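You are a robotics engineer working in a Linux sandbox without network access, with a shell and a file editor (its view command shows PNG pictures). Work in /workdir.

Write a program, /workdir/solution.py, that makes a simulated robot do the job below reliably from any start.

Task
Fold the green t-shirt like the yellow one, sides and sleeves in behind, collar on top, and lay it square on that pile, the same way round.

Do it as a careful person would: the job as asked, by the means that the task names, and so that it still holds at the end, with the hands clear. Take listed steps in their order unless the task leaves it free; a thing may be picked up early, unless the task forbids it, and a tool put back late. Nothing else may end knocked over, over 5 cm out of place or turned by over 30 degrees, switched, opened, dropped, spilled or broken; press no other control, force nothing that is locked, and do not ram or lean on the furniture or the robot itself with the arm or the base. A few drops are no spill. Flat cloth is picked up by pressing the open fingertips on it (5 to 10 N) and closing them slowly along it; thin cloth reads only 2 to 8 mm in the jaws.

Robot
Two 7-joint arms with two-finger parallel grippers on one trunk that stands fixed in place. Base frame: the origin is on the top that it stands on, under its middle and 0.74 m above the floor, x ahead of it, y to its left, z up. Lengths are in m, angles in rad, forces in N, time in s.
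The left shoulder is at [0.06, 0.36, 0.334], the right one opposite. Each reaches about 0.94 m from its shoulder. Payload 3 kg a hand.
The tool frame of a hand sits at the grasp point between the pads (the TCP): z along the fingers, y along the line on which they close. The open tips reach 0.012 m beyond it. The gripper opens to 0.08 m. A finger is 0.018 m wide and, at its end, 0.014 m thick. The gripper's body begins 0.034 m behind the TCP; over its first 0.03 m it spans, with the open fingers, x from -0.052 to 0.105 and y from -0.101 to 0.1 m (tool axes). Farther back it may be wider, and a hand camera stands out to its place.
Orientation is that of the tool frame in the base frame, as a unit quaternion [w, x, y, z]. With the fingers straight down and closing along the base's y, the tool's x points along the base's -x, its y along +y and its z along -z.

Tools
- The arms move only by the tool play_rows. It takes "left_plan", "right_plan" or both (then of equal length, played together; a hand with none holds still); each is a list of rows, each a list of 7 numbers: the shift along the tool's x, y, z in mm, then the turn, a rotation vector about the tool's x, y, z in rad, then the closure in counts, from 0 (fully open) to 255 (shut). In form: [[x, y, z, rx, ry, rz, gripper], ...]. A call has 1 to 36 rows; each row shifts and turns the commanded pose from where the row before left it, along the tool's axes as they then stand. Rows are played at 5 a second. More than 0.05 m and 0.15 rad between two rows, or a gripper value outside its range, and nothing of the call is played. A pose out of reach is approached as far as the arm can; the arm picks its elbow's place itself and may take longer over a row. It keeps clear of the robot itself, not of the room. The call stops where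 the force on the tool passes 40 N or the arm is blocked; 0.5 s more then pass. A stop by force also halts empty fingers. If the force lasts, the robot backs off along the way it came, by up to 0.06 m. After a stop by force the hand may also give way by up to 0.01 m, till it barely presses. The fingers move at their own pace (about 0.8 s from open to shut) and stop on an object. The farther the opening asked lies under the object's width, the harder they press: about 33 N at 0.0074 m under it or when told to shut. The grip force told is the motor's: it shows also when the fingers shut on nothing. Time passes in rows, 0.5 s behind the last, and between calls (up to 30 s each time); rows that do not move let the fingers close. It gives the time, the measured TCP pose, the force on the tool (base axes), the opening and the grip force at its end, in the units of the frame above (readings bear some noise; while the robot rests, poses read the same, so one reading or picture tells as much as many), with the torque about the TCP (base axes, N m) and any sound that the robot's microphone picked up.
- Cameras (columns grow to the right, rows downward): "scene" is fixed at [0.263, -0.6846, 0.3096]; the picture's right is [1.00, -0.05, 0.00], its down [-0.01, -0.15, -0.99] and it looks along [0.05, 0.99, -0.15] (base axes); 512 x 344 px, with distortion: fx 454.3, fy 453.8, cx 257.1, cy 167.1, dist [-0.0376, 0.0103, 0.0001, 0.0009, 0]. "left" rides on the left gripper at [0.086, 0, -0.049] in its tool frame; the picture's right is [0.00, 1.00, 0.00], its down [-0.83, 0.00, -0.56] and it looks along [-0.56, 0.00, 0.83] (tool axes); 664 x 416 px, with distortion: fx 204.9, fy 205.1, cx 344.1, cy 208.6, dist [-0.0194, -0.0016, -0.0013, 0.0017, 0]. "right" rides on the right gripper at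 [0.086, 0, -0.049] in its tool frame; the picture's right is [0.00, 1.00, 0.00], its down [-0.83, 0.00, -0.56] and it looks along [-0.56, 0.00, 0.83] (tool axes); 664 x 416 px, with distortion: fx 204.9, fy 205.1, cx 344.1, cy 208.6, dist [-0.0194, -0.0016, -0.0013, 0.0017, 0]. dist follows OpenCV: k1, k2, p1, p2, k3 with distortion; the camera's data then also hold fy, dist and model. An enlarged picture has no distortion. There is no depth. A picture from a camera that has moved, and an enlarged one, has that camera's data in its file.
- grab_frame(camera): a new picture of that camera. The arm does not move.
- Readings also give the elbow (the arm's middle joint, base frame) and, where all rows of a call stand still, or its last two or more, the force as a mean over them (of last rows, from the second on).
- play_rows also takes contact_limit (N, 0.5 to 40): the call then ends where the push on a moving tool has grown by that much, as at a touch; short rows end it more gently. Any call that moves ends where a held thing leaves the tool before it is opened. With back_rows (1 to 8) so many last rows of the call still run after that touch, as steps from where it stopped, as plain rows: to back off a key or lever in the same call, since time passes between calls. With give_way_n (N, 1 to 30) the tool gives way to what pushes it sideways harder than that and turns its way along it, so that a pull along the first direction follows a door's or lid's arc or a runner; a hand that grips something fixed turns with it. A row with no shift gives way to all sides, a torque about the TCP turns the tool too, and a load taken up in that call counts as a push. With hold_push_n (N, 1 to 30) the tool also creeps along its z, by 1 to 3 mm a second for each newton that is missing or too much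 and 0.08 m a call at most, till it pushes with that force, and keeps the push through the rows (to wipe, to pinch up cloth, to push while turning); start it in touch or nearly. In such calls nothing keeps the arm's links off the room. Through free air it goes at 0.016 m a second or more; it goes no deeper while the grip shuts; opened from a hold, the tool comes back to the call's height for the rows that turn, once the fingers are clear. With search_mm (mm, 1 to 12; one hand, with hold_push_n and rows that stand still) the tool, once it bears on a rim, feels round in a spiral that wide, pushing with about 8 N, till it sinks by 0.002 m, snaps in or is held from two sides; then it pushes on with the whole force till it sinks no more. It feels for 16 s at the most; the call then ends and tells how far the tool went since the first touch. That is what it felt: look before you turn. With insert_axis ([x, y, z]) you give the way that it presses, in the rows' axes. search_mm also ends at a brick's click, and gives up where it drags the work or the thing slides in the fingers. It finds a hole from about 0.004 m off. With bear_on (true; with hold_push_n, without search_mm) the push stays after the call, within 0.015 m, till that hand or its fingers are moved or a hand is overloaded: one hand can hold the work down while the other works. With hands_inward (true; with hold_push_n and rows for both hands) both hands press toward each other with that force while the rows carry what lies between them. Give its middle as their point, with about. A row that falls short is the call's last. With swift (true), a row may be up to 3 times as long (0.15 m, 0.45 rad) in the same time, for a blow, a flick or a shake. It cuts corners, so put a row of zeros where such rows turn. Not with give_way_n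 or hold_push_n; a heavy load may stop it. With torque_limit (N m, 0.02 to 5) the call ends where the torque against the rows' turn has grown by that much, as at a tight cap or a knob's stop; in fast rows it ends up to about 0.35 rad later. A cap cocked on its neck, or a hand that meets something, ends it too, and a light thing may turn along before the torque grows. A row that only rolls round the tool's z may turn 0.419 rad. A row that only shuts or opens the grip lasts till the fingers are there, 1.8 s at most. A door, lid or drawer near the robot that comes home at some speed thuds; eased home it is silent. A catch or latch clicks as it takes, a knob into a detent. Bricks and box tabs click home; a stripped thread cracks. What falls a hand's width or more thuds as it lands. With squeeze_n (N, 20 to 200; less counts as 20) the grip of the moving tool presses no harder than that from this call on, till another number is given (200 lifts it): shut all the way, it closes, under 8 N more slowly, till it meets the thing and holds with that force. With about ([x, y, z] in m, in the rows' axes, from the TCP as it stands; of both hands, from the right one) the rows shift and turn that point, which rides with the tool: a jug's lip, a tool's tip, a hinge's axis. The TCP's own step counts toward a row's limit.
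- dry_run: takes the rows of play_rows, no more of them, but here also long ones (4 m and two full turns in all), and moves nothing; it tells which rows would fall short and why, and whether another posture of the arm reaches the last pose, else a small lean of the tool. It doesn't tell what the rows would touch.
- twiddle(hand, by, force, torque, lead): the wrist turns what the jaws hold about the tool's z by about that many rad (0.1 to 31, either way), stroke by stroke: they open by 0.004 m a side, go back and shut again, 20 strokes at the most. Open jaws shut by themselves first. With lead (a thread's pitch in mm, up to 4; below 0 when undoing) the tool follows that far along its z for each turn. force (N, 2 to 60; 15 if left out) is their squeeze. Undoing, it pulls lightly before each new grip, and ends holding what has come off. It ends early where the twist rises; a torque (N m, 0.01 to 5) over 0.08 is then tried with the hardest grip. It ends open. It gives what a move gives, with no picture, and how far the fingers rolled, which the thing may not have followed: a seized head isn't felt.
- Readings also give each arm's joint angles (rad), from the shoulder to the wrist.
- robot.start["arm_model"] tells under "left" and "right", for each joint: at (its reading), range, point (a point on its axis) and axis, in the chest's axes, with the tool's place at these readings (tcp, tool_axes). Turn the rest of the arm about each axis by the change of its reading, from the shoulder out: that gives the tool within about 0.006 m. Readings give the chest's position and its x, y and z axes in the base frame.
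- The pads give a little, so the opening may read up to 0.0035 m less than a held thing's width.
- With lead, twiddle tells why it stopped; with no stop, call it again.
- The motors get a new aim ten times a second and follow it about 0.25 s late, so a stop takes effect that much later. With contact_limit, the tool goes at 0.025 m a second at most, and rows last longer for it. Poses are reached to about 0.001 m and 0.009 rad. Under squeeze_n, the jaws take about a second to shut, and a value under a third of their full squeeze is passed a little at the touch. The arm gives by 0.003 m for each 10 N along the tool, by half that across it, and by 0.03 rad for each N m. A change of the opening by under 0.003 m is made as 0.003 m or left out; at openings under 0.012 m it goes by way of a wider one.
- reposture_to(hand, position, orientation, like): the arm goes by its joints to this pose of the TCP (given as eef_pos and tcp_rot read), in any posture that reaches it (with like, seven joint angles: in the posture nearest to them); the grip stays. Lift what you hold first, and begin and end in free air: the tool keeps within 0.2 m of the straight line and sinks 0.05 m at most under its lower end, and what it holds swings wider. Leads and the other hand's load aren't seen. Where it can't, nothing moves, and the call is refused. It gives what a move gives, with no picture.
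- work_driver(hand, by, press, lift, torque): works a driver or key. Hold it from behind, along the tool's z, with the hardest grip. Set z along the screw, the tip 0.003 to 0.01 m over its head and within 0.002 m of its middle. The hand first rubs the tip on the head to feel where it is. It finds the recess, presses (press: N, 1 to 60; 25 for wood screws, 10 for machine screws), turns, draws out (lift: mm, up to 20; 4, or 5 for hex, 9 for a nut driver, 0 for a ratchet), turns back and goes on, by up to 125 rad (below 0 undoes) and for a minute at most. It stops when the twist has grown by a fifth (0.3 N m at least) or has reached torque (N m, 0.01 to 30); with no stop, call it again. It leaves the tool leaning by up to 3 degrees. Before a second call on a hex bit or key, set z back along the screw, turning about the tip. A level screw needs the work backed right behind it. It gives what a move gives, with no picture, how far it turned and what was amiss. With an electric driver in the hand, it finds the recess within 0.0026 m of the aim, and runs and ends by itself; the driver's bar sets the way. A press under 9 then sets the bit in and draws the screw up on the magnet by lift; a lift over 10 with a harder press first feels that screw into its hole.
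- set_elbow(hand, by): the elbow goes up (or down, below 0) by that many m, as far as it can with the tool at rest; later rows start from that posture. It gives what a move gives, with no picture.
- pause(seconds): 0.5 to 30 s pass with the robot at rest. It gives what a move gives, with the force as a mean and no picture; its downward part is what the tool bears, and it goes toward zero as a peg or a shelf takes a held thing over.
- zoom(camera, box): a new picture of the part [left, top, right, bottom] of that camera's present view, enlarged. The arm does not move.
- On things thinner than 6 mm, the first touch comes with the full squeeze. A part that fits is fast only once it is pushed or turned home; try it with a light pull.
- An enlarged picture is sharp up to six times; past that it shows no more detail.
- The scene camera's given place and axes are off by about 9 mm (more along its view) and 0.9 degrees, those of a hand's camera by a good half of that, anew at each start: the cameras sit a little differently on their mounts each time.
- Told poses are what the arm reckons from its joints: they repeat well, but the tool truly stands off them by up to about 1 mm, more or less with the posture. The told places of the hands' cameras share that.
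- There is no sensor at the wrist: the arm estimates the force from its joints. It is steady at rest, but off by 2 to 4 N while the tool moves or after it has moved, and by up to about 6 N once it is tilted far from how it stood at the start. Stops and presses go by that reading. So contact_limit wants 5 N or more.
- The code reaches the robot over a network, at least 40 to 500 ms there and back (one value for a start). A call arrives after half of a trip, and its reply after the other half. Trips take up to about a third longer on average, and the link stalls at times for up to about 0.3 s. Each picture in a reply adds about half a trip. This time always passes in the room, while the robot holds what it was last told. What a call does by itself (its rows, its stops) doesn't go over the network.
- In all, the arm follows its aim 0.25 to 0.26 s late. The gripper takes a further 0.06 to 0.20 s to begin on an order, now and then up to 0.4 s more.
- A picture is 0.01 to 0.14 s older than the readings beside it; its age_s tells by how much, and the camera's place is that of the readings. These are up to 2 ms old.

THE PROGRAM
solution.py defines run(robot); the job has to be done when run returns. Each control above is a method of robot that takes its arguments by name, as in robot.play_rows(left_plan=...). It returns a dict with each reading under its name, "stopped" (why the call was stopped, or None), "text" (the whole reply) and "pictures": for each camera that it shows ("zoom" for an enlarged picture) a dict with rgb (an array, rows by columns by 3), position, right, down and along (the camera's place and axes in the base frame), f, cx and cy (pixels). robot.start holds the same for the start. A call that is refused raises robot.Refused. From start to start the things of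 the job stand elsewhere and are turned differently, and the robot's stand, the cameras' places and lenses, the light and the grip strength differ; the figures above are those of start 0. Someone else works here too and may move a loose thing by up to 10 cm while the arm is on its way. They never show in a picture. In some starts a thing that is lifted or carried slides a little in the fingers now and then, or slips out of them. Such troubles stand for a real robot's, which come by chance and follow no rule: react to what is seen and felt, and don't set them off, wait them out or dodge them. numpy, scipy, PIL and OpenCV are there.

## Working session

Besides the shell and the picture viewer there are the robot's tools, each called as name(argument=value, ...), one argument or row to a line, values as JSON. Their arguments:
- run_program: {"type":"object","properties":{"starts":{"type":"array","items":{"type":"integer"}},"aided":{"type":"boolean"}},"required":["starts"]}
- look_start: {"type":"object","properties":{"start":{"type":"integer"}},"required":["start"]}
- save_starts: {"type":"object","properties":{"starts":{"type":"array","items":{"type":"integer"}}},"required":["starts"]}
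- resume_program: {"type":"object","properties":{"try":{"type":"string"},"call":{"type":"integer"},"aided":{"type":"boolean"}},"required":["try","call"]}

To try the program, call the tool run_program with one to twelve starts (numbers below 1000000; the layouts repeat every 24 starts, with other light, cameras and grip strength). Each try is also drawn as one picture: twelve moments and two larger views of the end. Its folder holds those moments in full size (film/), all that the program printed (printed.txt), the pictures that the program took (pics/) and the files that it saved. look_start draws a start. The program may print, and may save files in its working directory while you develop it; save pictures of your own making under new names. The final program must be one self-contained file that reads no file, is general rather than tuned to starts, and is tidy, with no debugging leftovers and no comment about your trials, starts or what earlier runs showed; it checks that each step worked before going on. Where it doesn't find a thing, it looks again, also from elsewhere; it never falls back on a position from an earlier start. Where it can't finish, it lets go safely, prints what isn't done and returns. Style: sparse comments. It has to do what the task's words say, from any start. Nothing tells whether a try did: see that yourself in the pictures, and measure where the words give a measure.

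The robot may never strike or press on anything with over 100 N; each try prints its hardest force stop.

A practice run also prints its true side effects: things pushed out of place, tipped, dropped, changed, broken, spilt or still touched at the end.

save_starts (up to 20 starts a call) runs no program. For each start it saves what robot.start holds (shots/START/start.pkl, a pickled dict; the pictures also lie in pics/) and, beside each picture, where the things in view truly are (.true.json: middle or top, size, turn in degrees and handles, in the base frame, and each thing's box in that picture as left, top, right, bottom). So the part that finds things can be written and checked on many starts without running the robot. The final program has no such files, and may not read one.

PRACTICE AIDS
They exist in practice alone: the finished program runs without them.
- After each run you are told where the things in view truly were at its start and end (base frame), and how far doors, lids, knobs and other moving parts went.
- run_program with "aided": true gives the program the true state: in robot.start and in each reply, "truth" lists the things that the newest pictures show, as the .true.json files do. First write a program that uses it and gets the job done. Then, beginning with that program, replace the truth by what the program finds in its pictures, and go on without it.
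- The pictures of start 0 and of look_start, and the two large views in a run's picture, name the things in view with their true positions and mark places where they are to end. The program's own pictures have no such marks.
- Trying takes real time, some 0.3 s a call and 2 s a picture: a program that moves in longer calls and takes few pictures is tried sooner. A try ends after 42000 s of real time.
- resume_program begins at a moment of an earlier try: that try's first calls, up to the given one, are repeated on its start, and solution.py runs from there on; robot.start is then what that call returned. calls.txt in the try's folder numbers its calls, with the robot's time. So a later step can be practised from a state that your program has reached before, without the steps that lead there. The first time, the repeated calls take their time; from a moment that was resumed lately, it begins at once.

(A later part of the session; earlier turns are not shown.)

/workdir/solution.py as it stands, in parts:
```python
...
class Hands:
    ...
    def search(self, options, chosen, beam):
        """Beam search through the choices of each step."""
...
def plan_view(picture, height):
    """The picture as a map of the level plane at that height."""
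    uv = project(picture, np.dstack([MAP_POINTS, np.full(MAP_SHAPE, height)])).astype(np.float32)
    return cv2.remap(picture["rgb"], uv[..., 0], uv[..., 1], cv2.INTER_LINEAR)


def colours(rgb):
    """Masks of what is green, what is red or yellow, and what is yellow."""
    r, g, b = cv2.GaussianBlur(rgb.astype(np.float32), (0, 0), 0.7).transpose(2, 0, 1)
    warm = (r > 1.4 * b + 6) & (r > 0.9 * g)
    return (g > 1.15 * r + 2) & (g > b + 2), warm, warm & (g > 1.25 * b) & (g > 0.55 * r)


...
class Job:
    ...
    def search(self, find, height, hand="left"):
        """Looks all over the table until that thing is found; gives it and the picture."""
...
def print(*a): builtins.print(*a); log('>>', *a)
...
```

View /workdir/tmp/a.png

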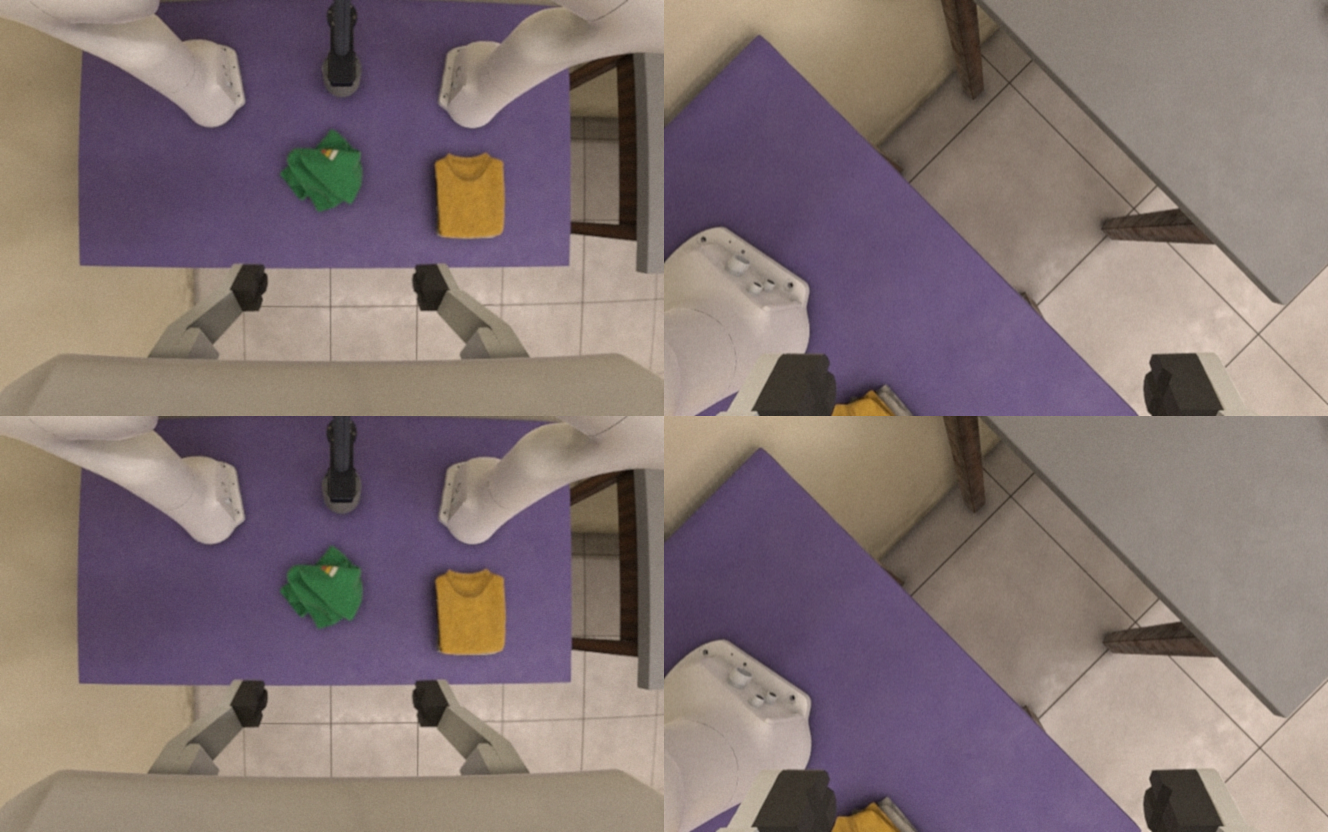

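```bash
cd /workdir; cat > tmp/yel.py <<'E'
import sys,glob,pickle,re,numpy as np,importlib.util,os,cv2
os.chdir('/workdir/tmp')
sp=importlib.util.spec_from_file_location('sol','/workdir/solution.py'); S=importlib.util.module_from_spec(sp); sp.loader.exec_module(S)
ims=[]
for f in sorted(glob.glob('/workdir/runs/0[12][08]_start*/p01_wide.pkl')):
    s=int(re.search(r'start(\d+)',f)[1]); p,t=pickle.load(open(f,'rb')); rgb=S.plan_view(p,0.03)
    py=0.535 if s%24==7 else 0.335 if s%24 in(9,11,13,17,21) else 0.435
    P=S.MAP_POINTS; inside=(abs(P[...,0]-0.33)<0.07)&(abs(P[...,1]-py)<0.06); far=(abs(P[...,0]-0.32)>0.15)|(abs(P[...,1]-py)>0.14)
    c=cv2.GaussianBlur(rgb.astype(np.float32),(0,0),3); y=S.colours(rgb)[2]&far
    sat=(c[...,0]-c[...,2])/(c[...,0]+c[...,2]+20)
    print(f[14:25],np.median(c[inside],0).round(),'sat %.2f'%np.percentile(sat[inside],5),'| false',y.sum(),np.median(c[y],0).round() if y.any() else '','sat %.2f'%(np.percentile(sat[y],90) if y.any() else 0),'table',np.median(c[(abs(P[...,0]-0.4)<0.05)&(abs(P[...,1]+0.45)<0.05)],0).round())
    if s==17: cv2.imwrite('a.png',np.vstack([rgb[:,:,::-1],np.dstack([S.colours(rgb)[2]*255]*3)]))
E
python3 tmp/yel.py
```

```text
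018_start0/ [196. 154.  67.] sat 0.44 | false 1395 [61. 44. 33.] sat 0.28 table [ 96.  81. 120.]
018_start1/ [182. 141.  61.] sat 0.45 | false 1487 [53. 37. 28.] sat 0.29 table [ 92.  77. 114.]
018_start10 [221. 174.  77.] sat 0.43 | false 945 [70. 51. 39.] sat 0.28 table [120. 101. 151.]
018_start11 [163. 123.  55.] sat 0.44 | false 3220 [46. 32. 25.] sat 0.25 table [ 90.  75. 122.]
018_start14 [208. 163.  73.] sat 0.43 | false 1386 [64. 46. 35.] sat 0.27 table [106.  89. 137.]
018_start2/ [174. 141.  65.] sat 0.40 | false 761 [47. 34. 27.] sat 0.24 table [ 82.  72. 113.]
018_start22 [164. 130.  58.] sat 0.42 | false 898 [49. 36. 27.] sat 0.26 table [ 84.  72. 112.]
018_start3/ [193. 150.  66.] sat 0.44 | false 1146 [57. 40. 30.] sat 0.28 table [ 99.  83. 125.]
018_start4/ [186. 147.  69.] sat 0.41 | false 438 [58. 41. 34.] sat 0.27 table [ 93.  79. 127.]
018_start5/ [183. 138.  62.] sat 0.44 | false 1163 [53. 36. 27.] sat 0.28 table [ 90.  74. 114.]
018_start7/ [181. 140.  64.] sat 0.42 | false 128 [112. 106.  56.] sat 0.36 table [ 99.  83. 126.]
018_start9/ [232. 180.  77.] sat 0.45 | false 1819 [75. 54. 41.] sat 0.28 table [124. 105. 155.]
020_start11 [163. 123.  55.] sat 0.44 | false 3227 [46. 31. 25.] sat 0.26 table [ 90.  75. 122.]
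020_start12 [210. 168.  80.] sat 0.40 | false 698 [66. 49. 38.] sat 0.25 table [111.  95. 152.]
020_start13 [191. 143.  60.] sat 0.47 | false 5478 [52. 37. 27.] sat 0.28 table [101.  82. 123.]
020_start14 [208. 163.  73.] sat 0.43 | false 1391 [63. 46. 35.] sat 0.27 table [106.  89. 137.]
020_start15 [162. 145.  69.] sat 0.35 | false 299 [50. 41. 33.] sat 0.22 table [ 79.  77. 125.]
020_start16 [199. 158.  73.] sat 0.41 | false 826 [59. 43. 34.] sat 0.25 table [102.  88. 136.]
020_start17 [175. 128.  50.] sat 0.49 | false 11800 [52. 36. 24.] sat 0.32 table [ 90.  72. 104.]
020_start5/ [183. 138.  62.] sat 0.44 | false 1134 [53. 37. 27.] sat 0.28 table [ 90.  74. 114.]
020_start6/ [192. 150.  69.] sat 0.42 | false 634 [60. 43. 34.] sat 0.27 table [ 92.  76. 120.]
020_start7/ [182. 140.  64.] sat 0.42 | false 131 [110. 102.  55.] sat 0.36 table [ 99.  83. 126.]
020_start8/ [180. 142.  63.] sat 0.42 | false 905 [53. 38. 29.] sat 0.25 table [ 88.  76. 117.]
020_start9/ [232. 180.  77.] sat 0.45 | false 1956 [75. 55. 42.] sat 0.29 table [124. 104. 154.][ WARN:0@0.636] global loadsave.cpp:1063 imwrite_ Unsupported depth image for selected encoder is fallbacked to CV_8U.
```

```bash
cd /workdir; grep -vE "^pic|plan 5 opt|chose 0 base 0.0 leans l0.6" runs/020_start9/log.txt | cut -c1-250 | head -60
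```

```text
  t=1.6 real=6 play n=4 l:[0.394 0.    0.462] w=0.0800 F=[-2.4 -2.1  1.3] q=[0.48 0.08 0.18 1.64 0.36 1.9  0.7 ] r:[ 0.46 -0.49  0.33] w=0.0800 F=[-0.7  0.4 -0.8] q=[-0.12 -0.24 -0.16  2.3  -0.1   1.32 -0.63]
    chose 0 base 0.0 leans l0.4,-0.4 |  |
  t=3.5 real=13 play n=5 l:[0.351 0.322 0.5  ] w=0.0800 F=[-1.5 -2.3 -0.3] q=[ 0.42 -0.48 -0.06  2.1  -0.28  2.06 -0.48]
    chose 0 base 0.0 leans l0.4,0.4 |  |
  t=5.7 real=21 play n=7 l:[0.353 0.383 0.501] w=0.0800 F=[-1.5 -3.8  0.3] q=[-0.04 -0.5  -0.2   2.11  0.25  2.01  0.65]
    chose 0 base 0.0 leans l0.5,-0.0 |  |
  t=7.8 real=29 play n=5 l:[0.372 0.336 0.118] w=0.0300 F=[-0.9  0.   2.2] q=[ 0.14  0.01 -0.06  2.67 -0.    0.94  0.07]
  t=10.8 real=37 play n=12 hold l:[0.362 0.337 0.099] w=0.0300 F=[-1.  -1.9 -0.4] q=[ 0.14  0.04 -0.06  2.7   0.    0.87  0.07]
  t=12.2 real=43 play n=4 hold l:[0.356 0.337 0.087] w=0.0300 F=[-0.2 -1.3  2.1] q=[ 0.14  0.07 -0.06  2.72  0.    0.83  0.07]
  t=13.6 real=47 play n=4 hold l:[0.353 0.338 0.083] w=0.0300 F=[-1.6  0.1  2.1] q=[ 0.14  0.08 -0.06  2.73  0.    0.81  0.07]
  t=15.1 real=51 play n=4 hold l:[0.35  0.338 0.077] w=0.0300 F=[-0.8 -1.8  0.8] q=[ 0.14  0.09 -0.06  2.74  0.    0.79  0.07]
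  t=16.1 real=54 play n=2 l:[0.371 0.336 0.119] w=0.0300 F=[-2.4 -1.5 -2. ] q=[ 0.14 -0.   -0.06  2.68 -0.01  0.93  0.08]
  find_pile [0.322 0.336] a 0.035 h 0.066 size 0.225 0.188 err [ 0.003  0.004 -0.007] front 0.524
  t=18.2 real=61 play n=7 l:[ 0.396 -0.055  0.462] w=0.0800 F=[-1.3 -0.6 -1.7] q=[0.48 0.2  0.29 1.48 0.36 1.89 0.81]
  fit A0.035 p0.17 q0.14 t0.00 s0.31 h0.23 c0.00 [ 0.148 -0.374] 1.53 len 0.391 spans [  0   0   0  93 147 157 155 153] [  0   0   0 -48 -19  55  50  52]
>> drawing the shirt out by its tips
  tip_grip [ 0.294 -0.179] [ 0.274 -0.15 ] notch 0.023
  plan 36 options cpu 0.8 best ['1.3']
    chose 20 base 0.0 leans l0.2,0.0 r0.2,0.2 | r0.3,0.2 | r0.3,0.2 | l0.2,0.0 r0.2,0.2 | r0.0,0.0 | l0.2,0.0 r0.0,0.0 |  | r0.0,0.0 | r0.2,0.2 |
  t=22.6 real=94 play n=13 l:[0.457 0.489 0.326] w=0.0800 F=[-0.9 -2.9 -2.1] q=[ 0.01 -0.24 -0.28  2.31 -0.13  1.33 -0.6 ] r:[ 0.286 -0.14   0.045] w=0.0590 F=[-1.1 -1.6  0.3] q=[ 0.32  0.25  0.39  2.68 -0.09  0.66  0.18]
  t=24.7 real=205 play n=7 hold r:[ 0.282 -0.144  0.031] w=0.0590 F=[-0.3 -0.2  1.2] q=[ 0.33  0.28  0.37  2.69 -0.12  0.61  0.2 ]
  t=26.1 real=294 play n=4 hold r:[ 0.28  -0.145  0.027] w=0.0590 F=[1.1 0.9 4.1] q=[ 0.33  0.3   0.37  2.69 -0.13  0.6   0.2 ]
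  t=27.5 real=382 play n=4 hold r:[ 0.28  -0.146  0.025] w=0.0590 F=[0.9 1.1 5.5] q=[ 0.33  0.3   0.37  2.7  -0.13  0.59  0.2 ]
  t=32.3 real=726 play n=9 hold r:[ 0.279 -0.146  0.024] w=0.0043 F=[-0.1  0.6  8.2] q=[ 0.33  0.3   0.36  2.7  -0.13  0.59  0.21]
  t=38.7 real=1027 play n=28 l:[0.46  0.49  0.331] w=0.0800 F=[-0.8 -1.7 -1.1] q=[ 0.01 -0.24 -0.28  2.29 -0.13  1.33 -0.6 ] r:[ 0.379 -0.317  0.048] w=0.0043 F=[-1.2  0.2 -0.6] q=[ 0.01  0.18  0.14  2.74 -0.41  0.53  0.04]
  t=41.0 real=1126 play n=8 l:[ 0.392 -0.057  0.461] w=0.0800 F=[-1.2 -1.4 -0.6] q=[0.44 0.2  0.34 1.49 0.35 1.88 0.82]
  tip_grip [ 0.298 -0.021] [ 0.302 -0.056] notch 0.036
  t=43.0 real=1197 play n=4 r:[ 0.395 -0.318  0.099] w=0.0403 F=[-0.1 -0.8  0.3] q=[ 0.    0.03  0.18  2.73 -0.28  0.69 -0.08]
  plan 18 options cpu 0.4 best ['3.7']
    chose 3 base 0.0 leans l0.2,0.0 r0.2,0.0 | l0.1,0.0 | l0.0,0.0 | l0.0,0.0 r0.2,0.0 | l0.0,0.0 | l0.0,0.2 r0.8,-0.2 |  | l0.0,0.0 | l-0.2,-0.5 |
  t=45.9 real=1226 play n=9 l:[ 0.303 -0.057  0.031] w=0.0450 F=[-1.3  0.1  1.2] q=[ 0.85  0.45  0.15  2.42 -0.23  0.28  1.35] r:[ 0.461 -0.49   0.33 ] w=0.0403 F=[-1.9 -0.7 -0.7] q=[-0.18 -0.23 -0.09  2.29 -0.09  1.33 -0.64]
  t=48.0 real=1313 play n=7 hold l:[ 0.303 -0.057  0.022] w=0.0450 F=[-0.9 -0.7  1.2] q=[ 0.86  0.48  0.14  2.41 -0.24  0.26  1.36]
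  t=49.4 real=1374 play n=4 hold l:[ 0.304 -0.057  0.019] w=0.0450 F=[-0.4 -1.8  5.1] q=[ 0.87  0.48  0.13  2.41 -0.25  0.25  1.36]
  t=56.6 real=1695 play n=6 hold l:[ 0.304 -0.059  0.018] w=0.0070 F=[-0.9 -2.8  7.4] q=[ 0.87  0.49  0.13  2.4  -0.24  0.25  1.37]
  t=63.4 real=1879 play n=30 l:[0.38  0.204 0.047] w=0.0035 F=[-1.8 -0.5 -1.5] q=[ 0.49  0.25  0.09  2.66 -1.14  0.64  1.14] r:[ 0.46  -0.489  0.33 ] w=0.0403 F=[-1.7 -0.6  1.1] q=[-0.19  0.13 -0.12  1.91 -0.01  1.88 -0.72]
    failed at 1.0 {1: 'm6=-0.007 q=[ 0.5  0.2  0.1  2.7 -1.1  0.6  1.1]', -1: 'm0=0.050 q=[-0.1  0.  -0.1  2.1 -0.3  1.8 -0.4]'}
    failed at 1.0 {1: 'm6=-0.007 q=[ 0.5  0.2  0.1  2.7 -1.1  0.6  1.1]', -1: 'm0=0.050 q=[-0.1  0.  -0.1  2.1 -0.3  1.8 -0.4]'}
    failed at 1.0 {1: 'm6=-0.007 q=[ 0.5  0.2  0.1  2.7 -1.1  0.6  1.1]', -1: 'm0=0.050 q=[-0.2  0.1 -0.1  2.  -0.   1.9 -0.6]'}
    failed at 1.0 {1: 'm6=-0.007 q=[ 0.5  0.2  0.1  2.7 -1.1  0.6  1.1]', -1: 'm0=0.050 q=[-0.2  0.1 -0.1  2.  -0.   1.9 -0.6]'}
>> setback: the arms cannot get there
  t=65.3 real=1919 play n=4 l:[0.394 0.203 0.097] w=0.0295 F=[-2.2 -0.8 -2. ] q=[ 0.47  0.09  0.11  2.69 -0.99  0.7   0.96]
  t=67.2 real=1924 play n=6 l:[ 0.393 -0.059  0.461] w=0.0795 F=[-0.3 -0.3  1. ] q=[0.55 0.2  0.22 1.48 0.37 1.89 0.8 ] r:[ 0.46 -0.49  0.33] w=0.0403 F=[ 0.7 -0.4  0.6] q=[-0.18 -0.23 -0.1   2.3  -0.09  1.32 -0.63]
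  fit A0.061 p0.80 q0.31 t0.00 s0.27 h0.13 c0.00 [0.172 0.129] -0.59 len 0.329 spans [   0 -148  -45   29   87  139  173  171] [  0 251 235 217 199 168 132  99]
>> drawing the shirt out by its tips
  tip_grip [0.411 0.275] [0.396 0.242] notch 0.014
  plan 36 options cpu 0.5 best ['0.4']
    chose 20 base 0.0 leans l0.2,0.0 r0.0,0.0 | r-0.0,0.0 | r-0.0,0.0 | l0.2,0.0 r0.0,0.0 | r0.0,0.0 | l0.2,0.0 r0.0,0.0 |  | r0.0,0.0 | r0.2,0.2 |
  t=71.2 real=1937 play n=13 l:[0.458 0.49  0.327] w=0.0795 F=[-2.2 -0.5 -0.1] q=[ 0.15 -0.26 -0.41  2.3  -0.16  1.33 -0.57] r:[0.394 0.241 0.11 ] w=0.0602 F=[-0.6 -0.8  0.6] q=[ 0.76  0.74  0.36  1.63 -0.32  0.84 -1.47]
  t=73.3 real=1943 play n=7 hold r:[0.394 0.24  0.089] w=0.0602 F=[1.1 0.  0.5] q=[ 0.77  0.77  0.35  1.62 -0.33  0.81 -1.46]
  t=74.7 real=1947 play n=4 hold r:[0.394 0.24  0.076] w=0.0602 F=[-1.  -0.6  0.9] q=[ 0.77  0.79  0.34  1.62 -0.34  0.79 -1.46]
  t=76.1 real=1950 play n=4 hold r:[0.395 0.241 0.066] w=0.0602 F=[0.1 0.6 0.8] q=[ 0.77  0.82  0.34  1.61 -0.35  0.78 -1.46]
  t=77.5 real=1954 play n=4 hold r:[0.394 0.24  0.055] w=0.0602 F=[-0.8 -1.   0. ] q=[ 0.78  0.84  0.33  1.61 -0.35  0.76 -1.45]
  t=81.7 real=2049 play n=9 hold r:[0.395 0.241 0.048] w=0.0000 F=[-1.6 -3.   8.1] q=[ 0.78  0.85  0.33  1.61 -0.36  0.74 -1.44]
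>> setback: a pinch caught no cloth
  t=83.5 real=2074 play n=4 r:[0.409 0.241 0.095] w=0.0300 F=[-0.4 -0.3 -0.3] q=[ 0.75  0.78  0.35  1.59 -0.33  0.83 -1.48]
  t=86.3 real=2081 play n=10 l:[ 0.393 -0.057  0.463] w=0.0795 F=[-2.3 -1.3  0.5] q=[0.55 0.2  0.21 1.48 0.38 1.89 0.8 ] r:[ 0.462 -0.489  0.332] w=0.0300 F=[-0.1  0.6 -0.3] q=[-0.16 -0.23 -0.11  2.29 -0.1   1.32 -0.63]
  fit A0.060 p0.81 q0.33 t0.00 s0.29 h0.08 c0.00 [0.183 0.125] -0.60 len 0.318 spans [-209  -89  -10   33   95  142  174  172] [223 239 218 213 191 161 128  98]
>> drawing the shirt out by its tips
  tip_grip [0.406 0.263] [0.394 0.222] notch 0.012
  plan 36 options cpu 0.4 best ['0.4']
```

```bash
cd /workdir; grep -E "failed at|tip_grip|>> set" runs/020_start9/log.txt | uniq | tail -12 | cut -c1-200; for s in 8 14 15 16; do echo == $s; grep -E "fit |>>|failed at|front_faces" runs/020_start$s/log.txt | uniq | sed -n '3,$p' | cut -c1-190; done
```

```text
  tip_grip [0.362 0.263] [0.376 0.214] notch 0.010
    failed at 3.0 {1: 'm0=0.050 q=[ 0.1 -0.3 -0.4  2.3 -0.2  1.3 -0.6]', -1: 'm0=0.050 q=[-0.5 -0.2  0.2  2.3 -0.   1.3 -0.7]'}
>> setback: the arms cannot get there
  tip_grip [0.362 0.263] [0.376 0.214] notch 0.010
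    failed at 3.0 {1: 'm0=0.050 q=[ 0.1 -0.3 -0.4  2.3 -0.2  1.3 -0.6]', -1: 'm0=0.050 q=[-0.5 -0.2  0.2  2.3 -0.   1.3 -0.7]'}
>> setback: the arms cannot get there
  tip_grip [0.362 0.263] [0.376 0.214] notch 0.010
    failed at 3.0 {1: 'm0=0.050 q=[ 0.1 -0.3 -0.4  2.3 -0.2  1.3 -0.6]', -1: 'm0=0.050 q=[-0.5 -0.2  0.2  2.3 -0.   1.3 -0.7]'}
>> setback: the arms cannot get there
  tip_grip [0.362 0.263] [0.376 0.214] notch 0.010
    failed at 3.0 {1: 'm0=0.050 q=[ 0.1 -0.3 -0.4  2.3 -0.2  1.3 -0.6]', -1: 'm0=0.050 q=[-0.5 -0.2  0.2  2.3 -0.   1.3 -0.7]'}
>> setback: the arms cannot get there
== 8
  fit A0.097 p0.00 q0.43 t0.96 s0.43 h0.11 c0.00 [ 0.243 -0.135] 0.67 len 0.291 spans [209 216 214 204 175 110  83  58] [188 222 245 236 218 203 154 151]
>> hanging the shirt by its top
  fit A0.109 p0.00 q0.54 t0.04 s0.90 h0.95 c0.00 [ 0.068 -0.006] 0.00 len 0.414 spans [191 195 149 153 158 158 160 161] [180 164 142 146 151 157 160 163]
>> hanging the shirt by its hem
  front_faces_robot False guess False half 0.142
  fit A0.129 p1.17 q0.82 t0.94 s0.72 h0.01 c0.89 [ 0.466 -0.076] 3.09 len 0.382 spans [218 236 216 199 160 160 160 161] [206 236 217 199 161 161 161 161]
>> folding the first side behind
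    failed at 3.0 {1: 'm3=-0.013 q=[0.8 0.3 0.5 2.7 0.7 0.4 0.5]', -1: 'm6=0.040 q=[ 1.2  0.6 -0.4  2.4 -0.1  0.1  1.1]'}
    failed at 3.0 {1: 'm3=-0.013 q=[0.8 0.3 0.5 2.7 0.7 0.4 0.5]', -1: 'm6=0.040 q=[ 1.2  0.6 -0.4  2.4 -0.2  0.1  1.1]'}
>> the arms cannot get there
>> hanging the shirt by its top
  fit A0.098 p0.00 q0.53 t0.00 s0.90 h0.96 c0.00 [0.057 0.   ] 0.01 len 0.415 spans [175 186 206 158 159 159 158 158] [177 187 156 156 159 162 163 165]
>> hanging the shirt by its hem
  front_faces_robot False guess False half 0.144
  fit A0.133 p1.18 q0.93 t0.79 s0.82 h0.57 c0.88 [ 0.523 -0.077] -3.19 len 0.397 spans [217 235 218 162 164 164 164 165] [188 228 206 157 156 155 155 153]
>> folding the first side behind
  fit A0.098 p1.13 q0.76 t0.66 s0.46 h0.36 c0.78 [ 0.42  -0.214] 1.66 len 0.390 spans [ 79  79  81  86  89  94  98 101] [194 224 220 192 150 145 140 134]
>> folding the second side behind
  fit A0.068 p1.19 q0.60 t0.55 s0.00 h0.53 c0.77 [ 0.416 -0.218] 1.62 len 0.400 spans [78 80 80 82 84 86 90 92] [85 85 86 86 87 87 85 87]
>> folding the shirt across and onto the pile
  fit A0.034 p1.04 q0.00 t0.71 s0.00 h0.00 c0.86 [0.217 0.437] 0.03 len 0.213 spans [92 93 91 88 86 83 82 82] [89 86 84 81 80 78 75 75]
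>> edges [ 0.    -0.006  0.006  0.002] size [-0.001 -0.011] collar 0.002 0.86 0
>> done: the shirt lies folded on the pile
== 14
  fit A0.111 p1.18 q0.73 t0.97 s0.47 h0.00 c0.83 [0.237 0.155] -0.75 len 0.329 spans [189 221 247 229 211 162 160 158] [206 226 230 219 194 106  80  50]
>> hanging the shirt by its top
  fit A0.108 p0.00 q0.53 t0.04 s0.88 h0.93 c0.00 [0.066 0.022] -0.07 len 0.415 spans [181 180 149 153 157 158 161 161] [181 180 155 160 161 162 155 158]
>> hanging the shirt by its hem
  front_faces_robot True guess False half 0.142
  fit A0.140 p1.21 q0.87 t0.89 s0.69 h0.93 c0.83 [ 0.096 -0.063] 0.01 len 0.420 spans [188 198 185 163 164 166 164 165] [191 205 214 162 161 161 161 160]
>> folding the first side behind
    failed at 3.0 {1: 'm3=-0.003 q=[0.9 0.3 0.3 2.7 0.8 0.4 0.5]', -1: 'm6=0.040 q=[ 1.3  0.7 -0.5  2.3 -0.2 -0.  -2. ]'}
>> the arms cannot get there
>> hanging the shirt by its top
    failed at 2.0 {1: 'm1=0.013 q=[0.9 0.  0.1 2.9 0.7 0.6 0.4]', -1: 'm0=-0.396 q=[ 0.5 -0.2  0.2  3.   0.6  0.6  0.2]'}
    failed at 2.0 {1: 'm1=0.016 q=[ 0.9  0.1  0.4  2.8 -0.3  0.7 -0.2]', -1: 'm0=-0.393 q=[ 0.5 -0.2  0.2  3.   0.6  0.6  0.2]'}
    failed at 2.0 {1: 'm1=0.013 q=[0.9 0.  0.1 2.9 0.7 0.6 0.4]', -1: 'm0=-0.393 q=[ 0.5 -0.2  0.2  3.   0.6  0.6  0.2]'}
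    failed at 2.0 {1: 'm1=0.016 q=[ 0.9  0.1  0.4  2.8 -0.3  0.7 -0.2]', -1: 'm0=-0.388 q=[ 0.5 -0.2  0.3  3.   0.6  0.6  0.2]'}
    failed at 2.0 {1: 'm1=0.016 q=[ 0.9  0.1  0.4  2.8 -0.3  0.7 -0.2]', -1: 'm0=-0.623 q=[ 0.2 -0.4  1.2  3.   0.4  0.6  2.1]'}
    failed at 2.0 {1: 'm1=0.013 q=[0.8 0.  0.2 2.9 0.7 0.6 0.4]', -1: 'm0=-0.388 q=[ 0.5 -0.2  0.3  3.   0.6  0.6  0.2]'}
    failed at 2.0 {1: 'm1=0.016 q=[ 0.9  0.1  0.4  2.8 -0.3  0.7 -0.2]', -1: 'm0=-0.388 q=[ 0.5 -0.2  0.3  3.   0.6  0.6  0.2]'}
    failed at 2.0 {1: 'm1=0.013 q=[0.8 0.  0.2 2.9 0.7 0.6 0.4]', -1: 'm0=-0.388 q=[ 0.5 -0.2  0.3  3.   0.6  0.6  0.2]'}
    failed at 2.0 {1: 'm1=0.016 q=[ 0.9  0.1  0.4  2.8 -0.3  0.7 -0.2]', -1: 'm0=-0.388 q=[ 0.5 -0.2  0.3  3.   0.6  0.6  0.2]'}
    failed at 2.0 {1: 'm1=0.016 q=[ 0.9  0.1  0.4  2.8 -0.3  0.7 -0.2]', -1: 'm0=-0.621 q=[ 0.2 -0.4  1.2  3.   0.4  0.6  2.1]'}
>> the arms cannot get there
>> hanging the shirt by its hem
  front_faces_robot True guess True half 0.140
  fit A0.131 p1.20 q0.71 t0.95 s0.70 h0.18 c0.82 [ 0.121 -0.056] 0.03 len 0.395 spans [189 198 199 174 165 164 162 163] [192 205 218 195 161 160 159 158]
>> folding the first side behind
  fit A0.111 p1.15 q0.64 t0.68 s0.40 h0.55 c0.81 [0.427 0.204] -1.62 len 0.428 spans [216 247 219 164 166 177 177 161] [83 87 88 90 89 89 90 90]
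>> folding the second side behind
  fit A0.069 p1.29 q0.32 t0.31 s0.21 h0.15 c0.26 [0.529 0.177] -2.15 len 0.379 spans [155 139 123 105  82  63  42  24] [ 23  46  70  91 111 127 141 153]
>> drawing the shirt out by its tips
  fit A0.080 p0.00 q0.28 t0.30 s0.39 h0.48 c0.00 [ 0.51  -0.214] 2.02 len 0.402 spans [ 12  30  50  70  88 103 118 142] [112 132 145 156 161 161 153 114]
>> hanging the shirt by its top
>> not done: the shirt is not folded and not on the pile
== 15
  fit A0.114 p1.18 q0.57 t0.96 s0.36 h0.00 c0.92 [0.236 0.169] -0.82 len 0.359 spans [177 199 225 230 206 158 154 150] [214 226 229 215 128 102  71  44]
>> hanging the shirt by its top
  fit A0.143 p1.14 q0.20 t0.29 s0.54 h0.85 c0.39 [ 0.082 -0.021] 0.01 len 0.420 spans [222 211 165 168 172 178 185 187] [229 232 214 164 161 159 158 156]
>> hanging the shirt by its hem
  front_faces_robot True guess True half 0.143
  fit A0.154 p1.22 q0.44 t0.78 s0.50 h0.61 c0.87 [ 0.094 -0.05 ] 0.01 len 0.424 spans [214 220 220 172 171 173 174 176] [218 225 229 169 166 166 165 165]
>> folding the first side behind
    failed at 5.0 {1: 'm0=0.050 q=[ 0.6  0.2 -0.   1.9 -0.2  1.1 -1.9]', -1: 'm0=-0.215 q=[ 2.  -0.8 -0.8  2.7  2.  -0.6 -1.8]'}
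    failed at 5.0 {1: 'm0=0.050 q=[ 0.7  0.2 -0.2  1.9 -0.2  1.1  1.2]', -1: 'm0=-0.214 q=[ 2.  -0.8 -0.8  2.7  2.  -0.6 -1.8]'}
>> the arms cannot get there
>> hanging the shirt by its top
    failed at 2.0 {1: 'm1=0.010 q=[ 0.6 -0.   0.3  2.9  0.5  0.6  0.3]', -1: 'm0=-0.593 q=[ 0.8 -0.2 -0.2  3.   0.3  0.6  0.3]'}
    failed at 2.0 {1: 'm1=0.010 q=[ 0.6 -0.   0.3  2.9  0.5  0.6  0.3]', -1: 'm0=-0.587 q=[ 0.8 -0.2 -0.2  3.   0.3  0.6  0.3]'}
    failed at 2.0 {1: 'm1=0.010 q=[ 0.6 -0.   0.3  2.9  0.5  0.6  0.3]', -1: 'm0=-0.593 q=[ 0.8 -0.2 -0.2  3.   0.3  0.6  0.3]'}
    failed at 2.0 {1: 'm1=0.010 q=[ 0.6 -0.   0.3  2.9  0.5  0.6  0.3]', -1: 'm0=-0.587 q=[ 0.8 -0.2 -0.2  3.   0.3  0.6  0.3]'}
    failed at 2.0 {1: 'm1=0.010 q=[ 0.6 -0.   0.3  2.9  0.5  0.6  0.3]', -1: 'm0=-1.124 q=[ 0.5 -0.5  0.8  3.   0.2  0.6  2.1]'}
    failed at 2.0 {1: 'm1=0.010 q=[ 0.6 -0.   0.3  2.9  0.5  0.6  0.3]', -1: 'm0=-0.593 q=[ 0.8 -0.2 -0.2  3.   0.3  0.6  0.3]'}
    failed at 2.0 {1: 'm1=0.010 q=[ 0.6 -0.   0.3  2.9  0.5  0.6  0.3]', -1: 'm0=-0.586 q=[ 0.8 -0.2 -0.2  3.   0.3  0.6  0.3]'}
    failed at 2.0 {1: 'm1=0.010 q=[ 0.6 -0.   0.3  2.9  0.5  0.6  0.3]', -1: 'm0=-0.593 q=[ 0.8 -0.2 -0.2  3.   0.3  0.6  0.3]'}
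    failed at 2.0 {1: 'm1=0.010 q=[ 0.6 -0.   0.3  2.9  0.5  0.6  0.3]', -1: 'm0=-0.586 q=[ 0.8 -0.2 -0.2  3.   0.3  0.6  0.3]'}
    failed at 2.0 {1: 'm1=0.010 q=[ 0.6 -0.   0.3  2.9  0.5  0.6  0.3]', -1: 'm0=-1.095 q=[ 0.5 -0.5  0.8  3.   0.1  0.6  2.1]'}
>> the arms cannot get there
>> hanging the shirt by its hem
  front_faces_robot True guess True half 0.141
  fit A0.149 p1.21 q0.47 t0.84 s0.49 h0.62 c0.82 [ 0.119 -0.023] -0.04 len 0.426 spans [216 222 222 172 170 170 171 171] [202 212 201 169 167 165 163 161]
>> folding the first side behind
  fit A0.119 p1.14 q0.20 t0.27 s0.44 h0.20 c0.76 [0.446 0.224] -1.64 len 0.445 spans [232 247 216 178 183 188 195 183] [76 80 84 87 90 89 88 87]
>> folding the second side behind
  fit A0.077 p1.35 q0.26 t0.67 s0.00 h0.00 c0.83 [0.447 0.226] -1.60 len 0.451 spans [ 88  91  92  94  99 104 101 104] [83 84 83 85 84 81 76 67]
>> folding the shirt across and onto the pile
  fit A0.042 p0.91 q0.00 t0.35 s0.00 h0.00 c0.88 [0.204 0.445] -0.03 len 0.242 spans [92 94 92 91 88 88 91 91] [ 95  95  96  98  99 101  96  85]
>> edges [0.002 0.007 0.014 0.017] size [0.01  0.017] collar 0.009 0.88 0
>> done: the shirt lies folded on the pile
== 16
  fit A0.105 p0.00 q0.41 t0.99 s0.44 h0.10 c0.00 [ 0.242 -0.148] 0.74 len 0.323 spans [190 210 211 207 115  89  66  42] [206 241 243 226 207 161 160 159]
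>> hanging the shirt by its top
  fit A0.112 p0.00 q0.53 t0.05 s0.90 h0.97 c0.00 [ 0.069 -0.02 ] 0.03 len 0.415 spans [188 185 152 154 157 159 158 160] [199 182 145 151 156 160 163 163]
>> hanging the shirt by its hem
  front_faces_robot False guess False half 0.143
  fit A0.134 p1.18 q0.90 t0.93 s0.83 h0.38 c0.90 [ 0.501 -0.054] -3.11 len 0.397 spans [231 232 215 164 165 164 165 166] [204 234 212 189 154 153 154 152]
>> folding the first side behind
    failed at 3.0 {1: 'm3=-0.004 q=[1.1 0.3 0.2 2.7 0.9 0.4 0.4]', -1: 'm6=0.040 q=[ 1.2  0.6 -0.4  2.3  0.   0.1  0.9]'}
    failed at 3.0 {1: 'm3=-0.004 q=[1.1 0.3 0.2 2.7 0.9 0.4 0.4]', -1: 'm6=0.040 q=[ 1.2  0.6 -0.3  2.3 -0.1  0.1  1. ]'}
>> the arms cannot get there
>> hanging the shirt by its top
  fit A0.097 p0.00 q0.54 t0.00 s0.92 h0.97 c0.00 [ 0.052 -0.016] 0.07 len 0.417 spans [181 192 161 158 159 160 161 162] [173 178 159 154 157 159 160 162]
>> hanging the shirt by its hem
  front_faces_robot False guess False half 0.142
  fit A0.124 p1.17 q0.78 t0.96 s0.73 h0.00 c0.90 [ 0.473 -0.073] 3.09 len 0.372 spans [219 238 222 200 161 162 162 166] [202 202 198 190 153 153 153 154]
>> folding the first side behind
  fit A0.096 p1.14 q0.66 t0.77 s0.40 h0.00 c0.85 [ 0.426 -0.202] 1.69 len 0.376 spans [ 77  77  80  84  86  89  94 124] [212 245 225 198 153 149 145 142]
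>> drawing the shirt out by its tips
  fit A0.087 p1.20 q0.66 t0.90 s0.40 h0.01 c0.83 [0.268 0.112] -0.67 len 0.253 spans [214 239 253 245 235 223 210 201] [224 221 207 185 126 108  86  65]
>> hanging the shirt by its top
    failed at 2.0 {1: 'm0=0.050 q=[0.2 0.3 0.  2.4 0.5 0.8 0.5]', -1: 'm1=-0.003 q=[ 0.3 -0.1  0.7  3.  -0.   0.3  2.1]'}
    failed at 2.0 {1: 'm0=0.050 q=[ 0.3  0.3  0.   2.4 -0.2  0.7 -0.2]', -1: 'm1=-0.003 q=[ 0.3 -0.1  0.7  3.  -0.   0.3  2.1]'}
>> not done: the shirt is not folded and not on the pile
```

```bash
cd /workdir; python3 dev/tops2.py 020 5,14,16,15 4:15 0.42 11 2>&1 | tail -3; cat dev/tops2.py | head -20
```

```text
import sys; sys.path.insert(0,'/workdir/dev')
from fits import *
# usage: tops2.py RUN starts [slice] [scale] [cols]
run=sys.argv[1]; starts=sys.argv[2].split(','); sl=sys.argv[3] if len(sys.argv)>3 else '2:'; k=float(sys.argv[4]) if len(sys.argv)>4 else 0.55
rows=[]
for s in starts:
    d=sorted(glob.glob(f'/workdir/runs/{run}_start{s}'))[0]; row=[]
    for f in eval("sorted(glob.glob(d+'/p*_top*.pkl'))["+sl+"]"):
        p,t=pickle.load(open(f,'rb')); hi=p['position'][2]>0.57
        rgb=plan_view(p,0.05 if hi else 0.005); im=rgb[:,:,::-1].copy(); px=lambda xy:np.round((np.asarray(xy)-MAP_ORIGIN)/CELL)[...,::-1].astype(np.int32)
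        if t:
            for c,col in zip(t['own_corners']+[t['neck']],[(0,0,255),(0,140,255),(255,255,0),(255,100,0),(255,255,255)]): cv2.circle(im,tuple(px(c[:2])),3,col,-1)
        c=int(np.clip(px(p['position'][:2])[0],160,560)); im=im[45:305,c-160:c+160]
        if hi: im=cv2.resize(im[50:212,60:260],(320,260),interpolation=cv2.INTER_CUBIC)
        im=cv2.resize(im,None,fx=k,fy=k,interpolation=cv2.INTER_AREA if k<1 else cv2.INTER_CUBIC)
        cv2.putText(im,s+':'+f.split('/')[-1][1:3],(3,14),0,0.45,(255,255,255),1); row.append(im)
    rows.append(row)
if len(sys.argv)>5:
    c=int(sys.argv[5]); rows=[r[i:i+c] for r in rows for i in range(0,len(r),c)] if c>0 else [sum(rows,[])[i:i-c] for i in range(0,len(sum(rows,[])),-c)]
n=max(map(len,rows)); z=np.zeros_like(next(r for r in rows if r)[0])
```

```bash
cd /workdir; python3 dev/tops2.py 020 5,14,16,15,8 4:13 0.62 9 2>&1 | tail -3
```

```text
(no output)
```

View /workdir/tmp/a.png

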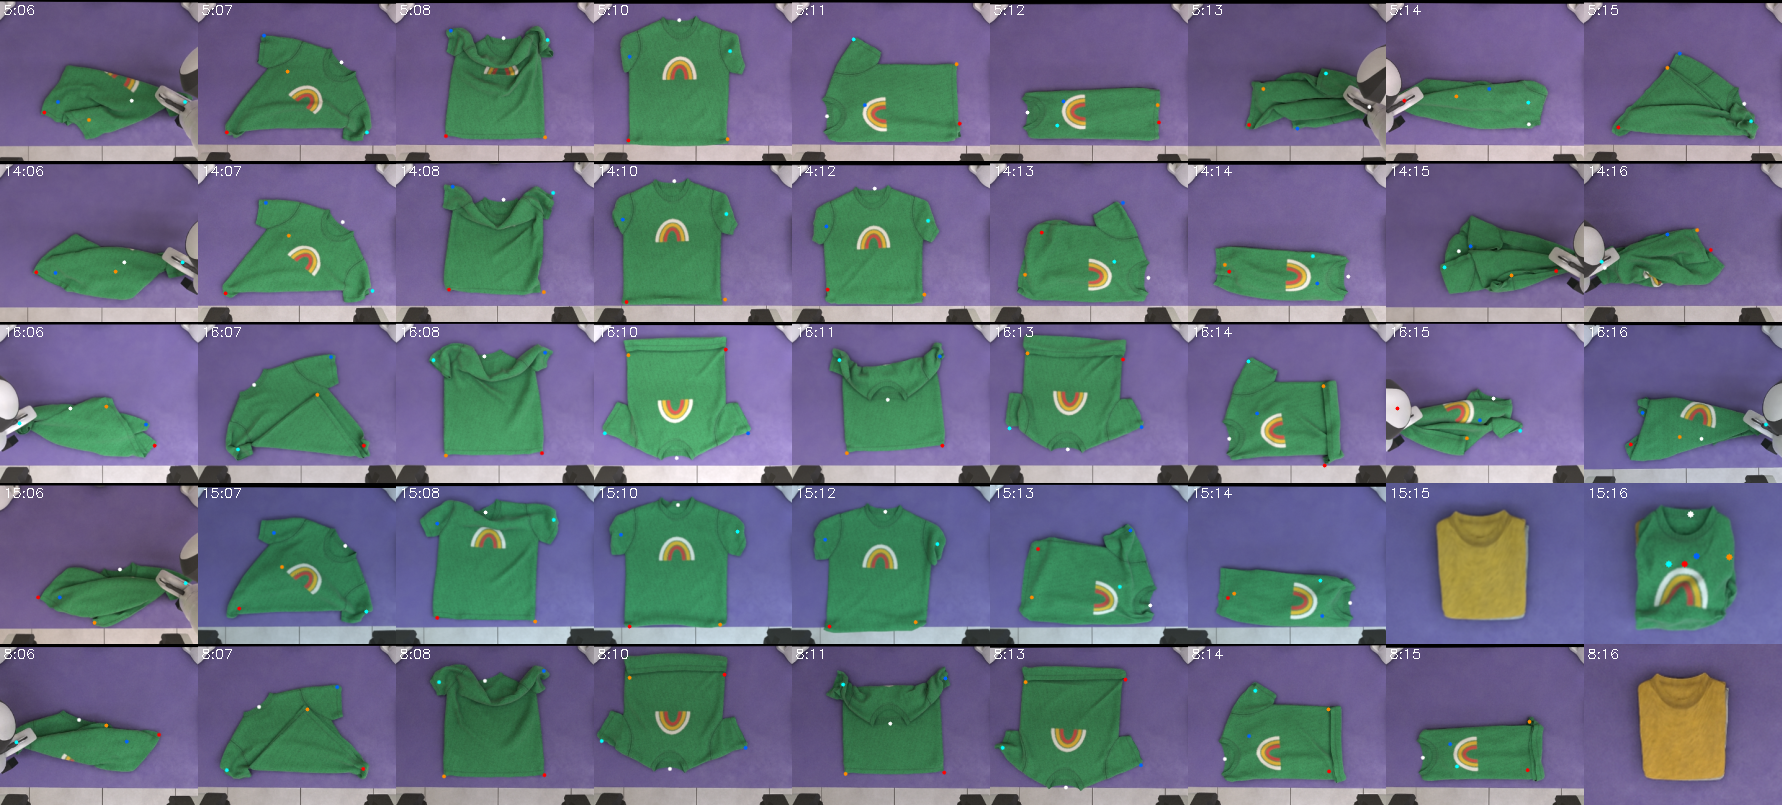

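```bash
cd /workdir; for r in 018 020; do for d in runs/${r}_start*; do grep -A9 "front_faces_robot False" $d/log.txt | grep -E "chose|play n=[0-9][0-9]|fit " | head -4 | sed -e 's/F=\[[^]]*\]//g; s/real=[0-9]*//' | cut -c1-210 | sed "s|^|${d:5}|"; done; done; for r in 018 020; do for d in runs/${r}_start*; do echo -n "${d:5}:$(grep -o 'front_faces_robot [TF]' $d/log.txt | cut -c19 | tr -d '\n') "; done; echo; done
```

```text
018_start3    chose 0 base 0.5 leans l0.3,0.0 r0.3,0.0 |  | l0.3,0.0 r0.3,0.0 | l0.3,0.0 r0.3,0.0 | l0.7,0.0 r0.7,0.0 | l0.5,-0.2 r0.5,0.4 |
018_start3  t=152.6  play n=25 l:[0.153 0.141 0.035] w=0.0033  q=[ 1.   0.2  0.   2.9  0.6  0.6 -1.2] r:[ 0.151 -0.141  0.036] w=0.0030  q=[ 0.8  0.2  0.3  2.8  0.2  0.7 -0.7]
018_start3    chose 0 base 0.0 leans l0.6,0.0 r0.2,0.0 |  |
018_start3  fit A0.140 p1.23 q0.65 t0.68 s0.73 h0.88 c0.81 [ 0.544 -0.001] -3.16 len 0.426 spans [177 205 207 157 158 157 158 159] [198 185 173 166 167 166 168 167]
020_start16    chose 1 base 0.9 leans l0.3,0.0 r0.3,0.0 |  | l0.3,0.0 r0.3,0.0 | l0.3,0.0 r0.3,0.0 | l0.5,-0.2 r0.9,0.2 | l0.7,0.0 r0.7,0.2 |
020_start16  t=160.0  play n=22 l:[0.149 0.09  0.06 ] w=0.0045  q=[ 1.06  0.17 -0.05  2.76  0.84  0.84 -1.34] r:[ 0.152 -0.192  0.059] w=0.0022  q=[ 1.06  0.09 -0.22  2.92  0.53  0.85 -1.24]
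020_start16    chose 0 base 0.0 leans l0.6,0.0 r0.2,0.0 |  |
020_start16  fit A0.134 p1.18 q0.90 t0.93 s0.83 h0.38 c0.90 [ 0.501 -0.054] -3.11 len 0.397 spans [231 232 215 164 165 164 165 166] [204 234 212 189 154 153 154 152]
020_start8    chose 2 base 1.5 leans l0.3,0.0 r0.3,0.0 |  | l0.3,0.0 r0.3,0.0 | l0.3,0.0 r0.3,0.0 | l0.5,-0.2 r0.9,0.2 | l0.9,0.2 r0.9,0.4 |
020_start8  t=157.3  play n=25 l:[0.149 0.091 0.101] w=0.0032  q=[ 0.64  0.1   0.21  2.77  0.88  1.06 -1.48] r:[ 0.15 -0.19  0.1 ] w=0.0032  q=[ 0.9   0.12 -0.1   2.77  0.35  1.23 -1.06]
020_start8    chose 0 base 0.0 leans l0.6,0.0 r0.2,0.0 |  |
020_start8  fit A0.129 p1.17 q0.82 t0.94 s0.72 h0.01 c0.89 [ 0.466 -0.076] 3.09 len 0.382 spans [218 236 216 199 160 160 160 161] [206 236 217 199 161 161 161 161]
018_start0:T 018_start1:T 018_start10:T 018_start11: 018_start14:T 018_start2:T 018_start22:T 018_start3:F 018_start4:T 018_start5:T 018_start7:T 018_start9: 
020_start11:T 020_start12:T 020_start13:T 020_start14:TT 020_start15:TT 020_start16:FF 020_start17: 020_start5:T 020_start6:T 020_start7:T 020_start8:FF 020_start9: 
```

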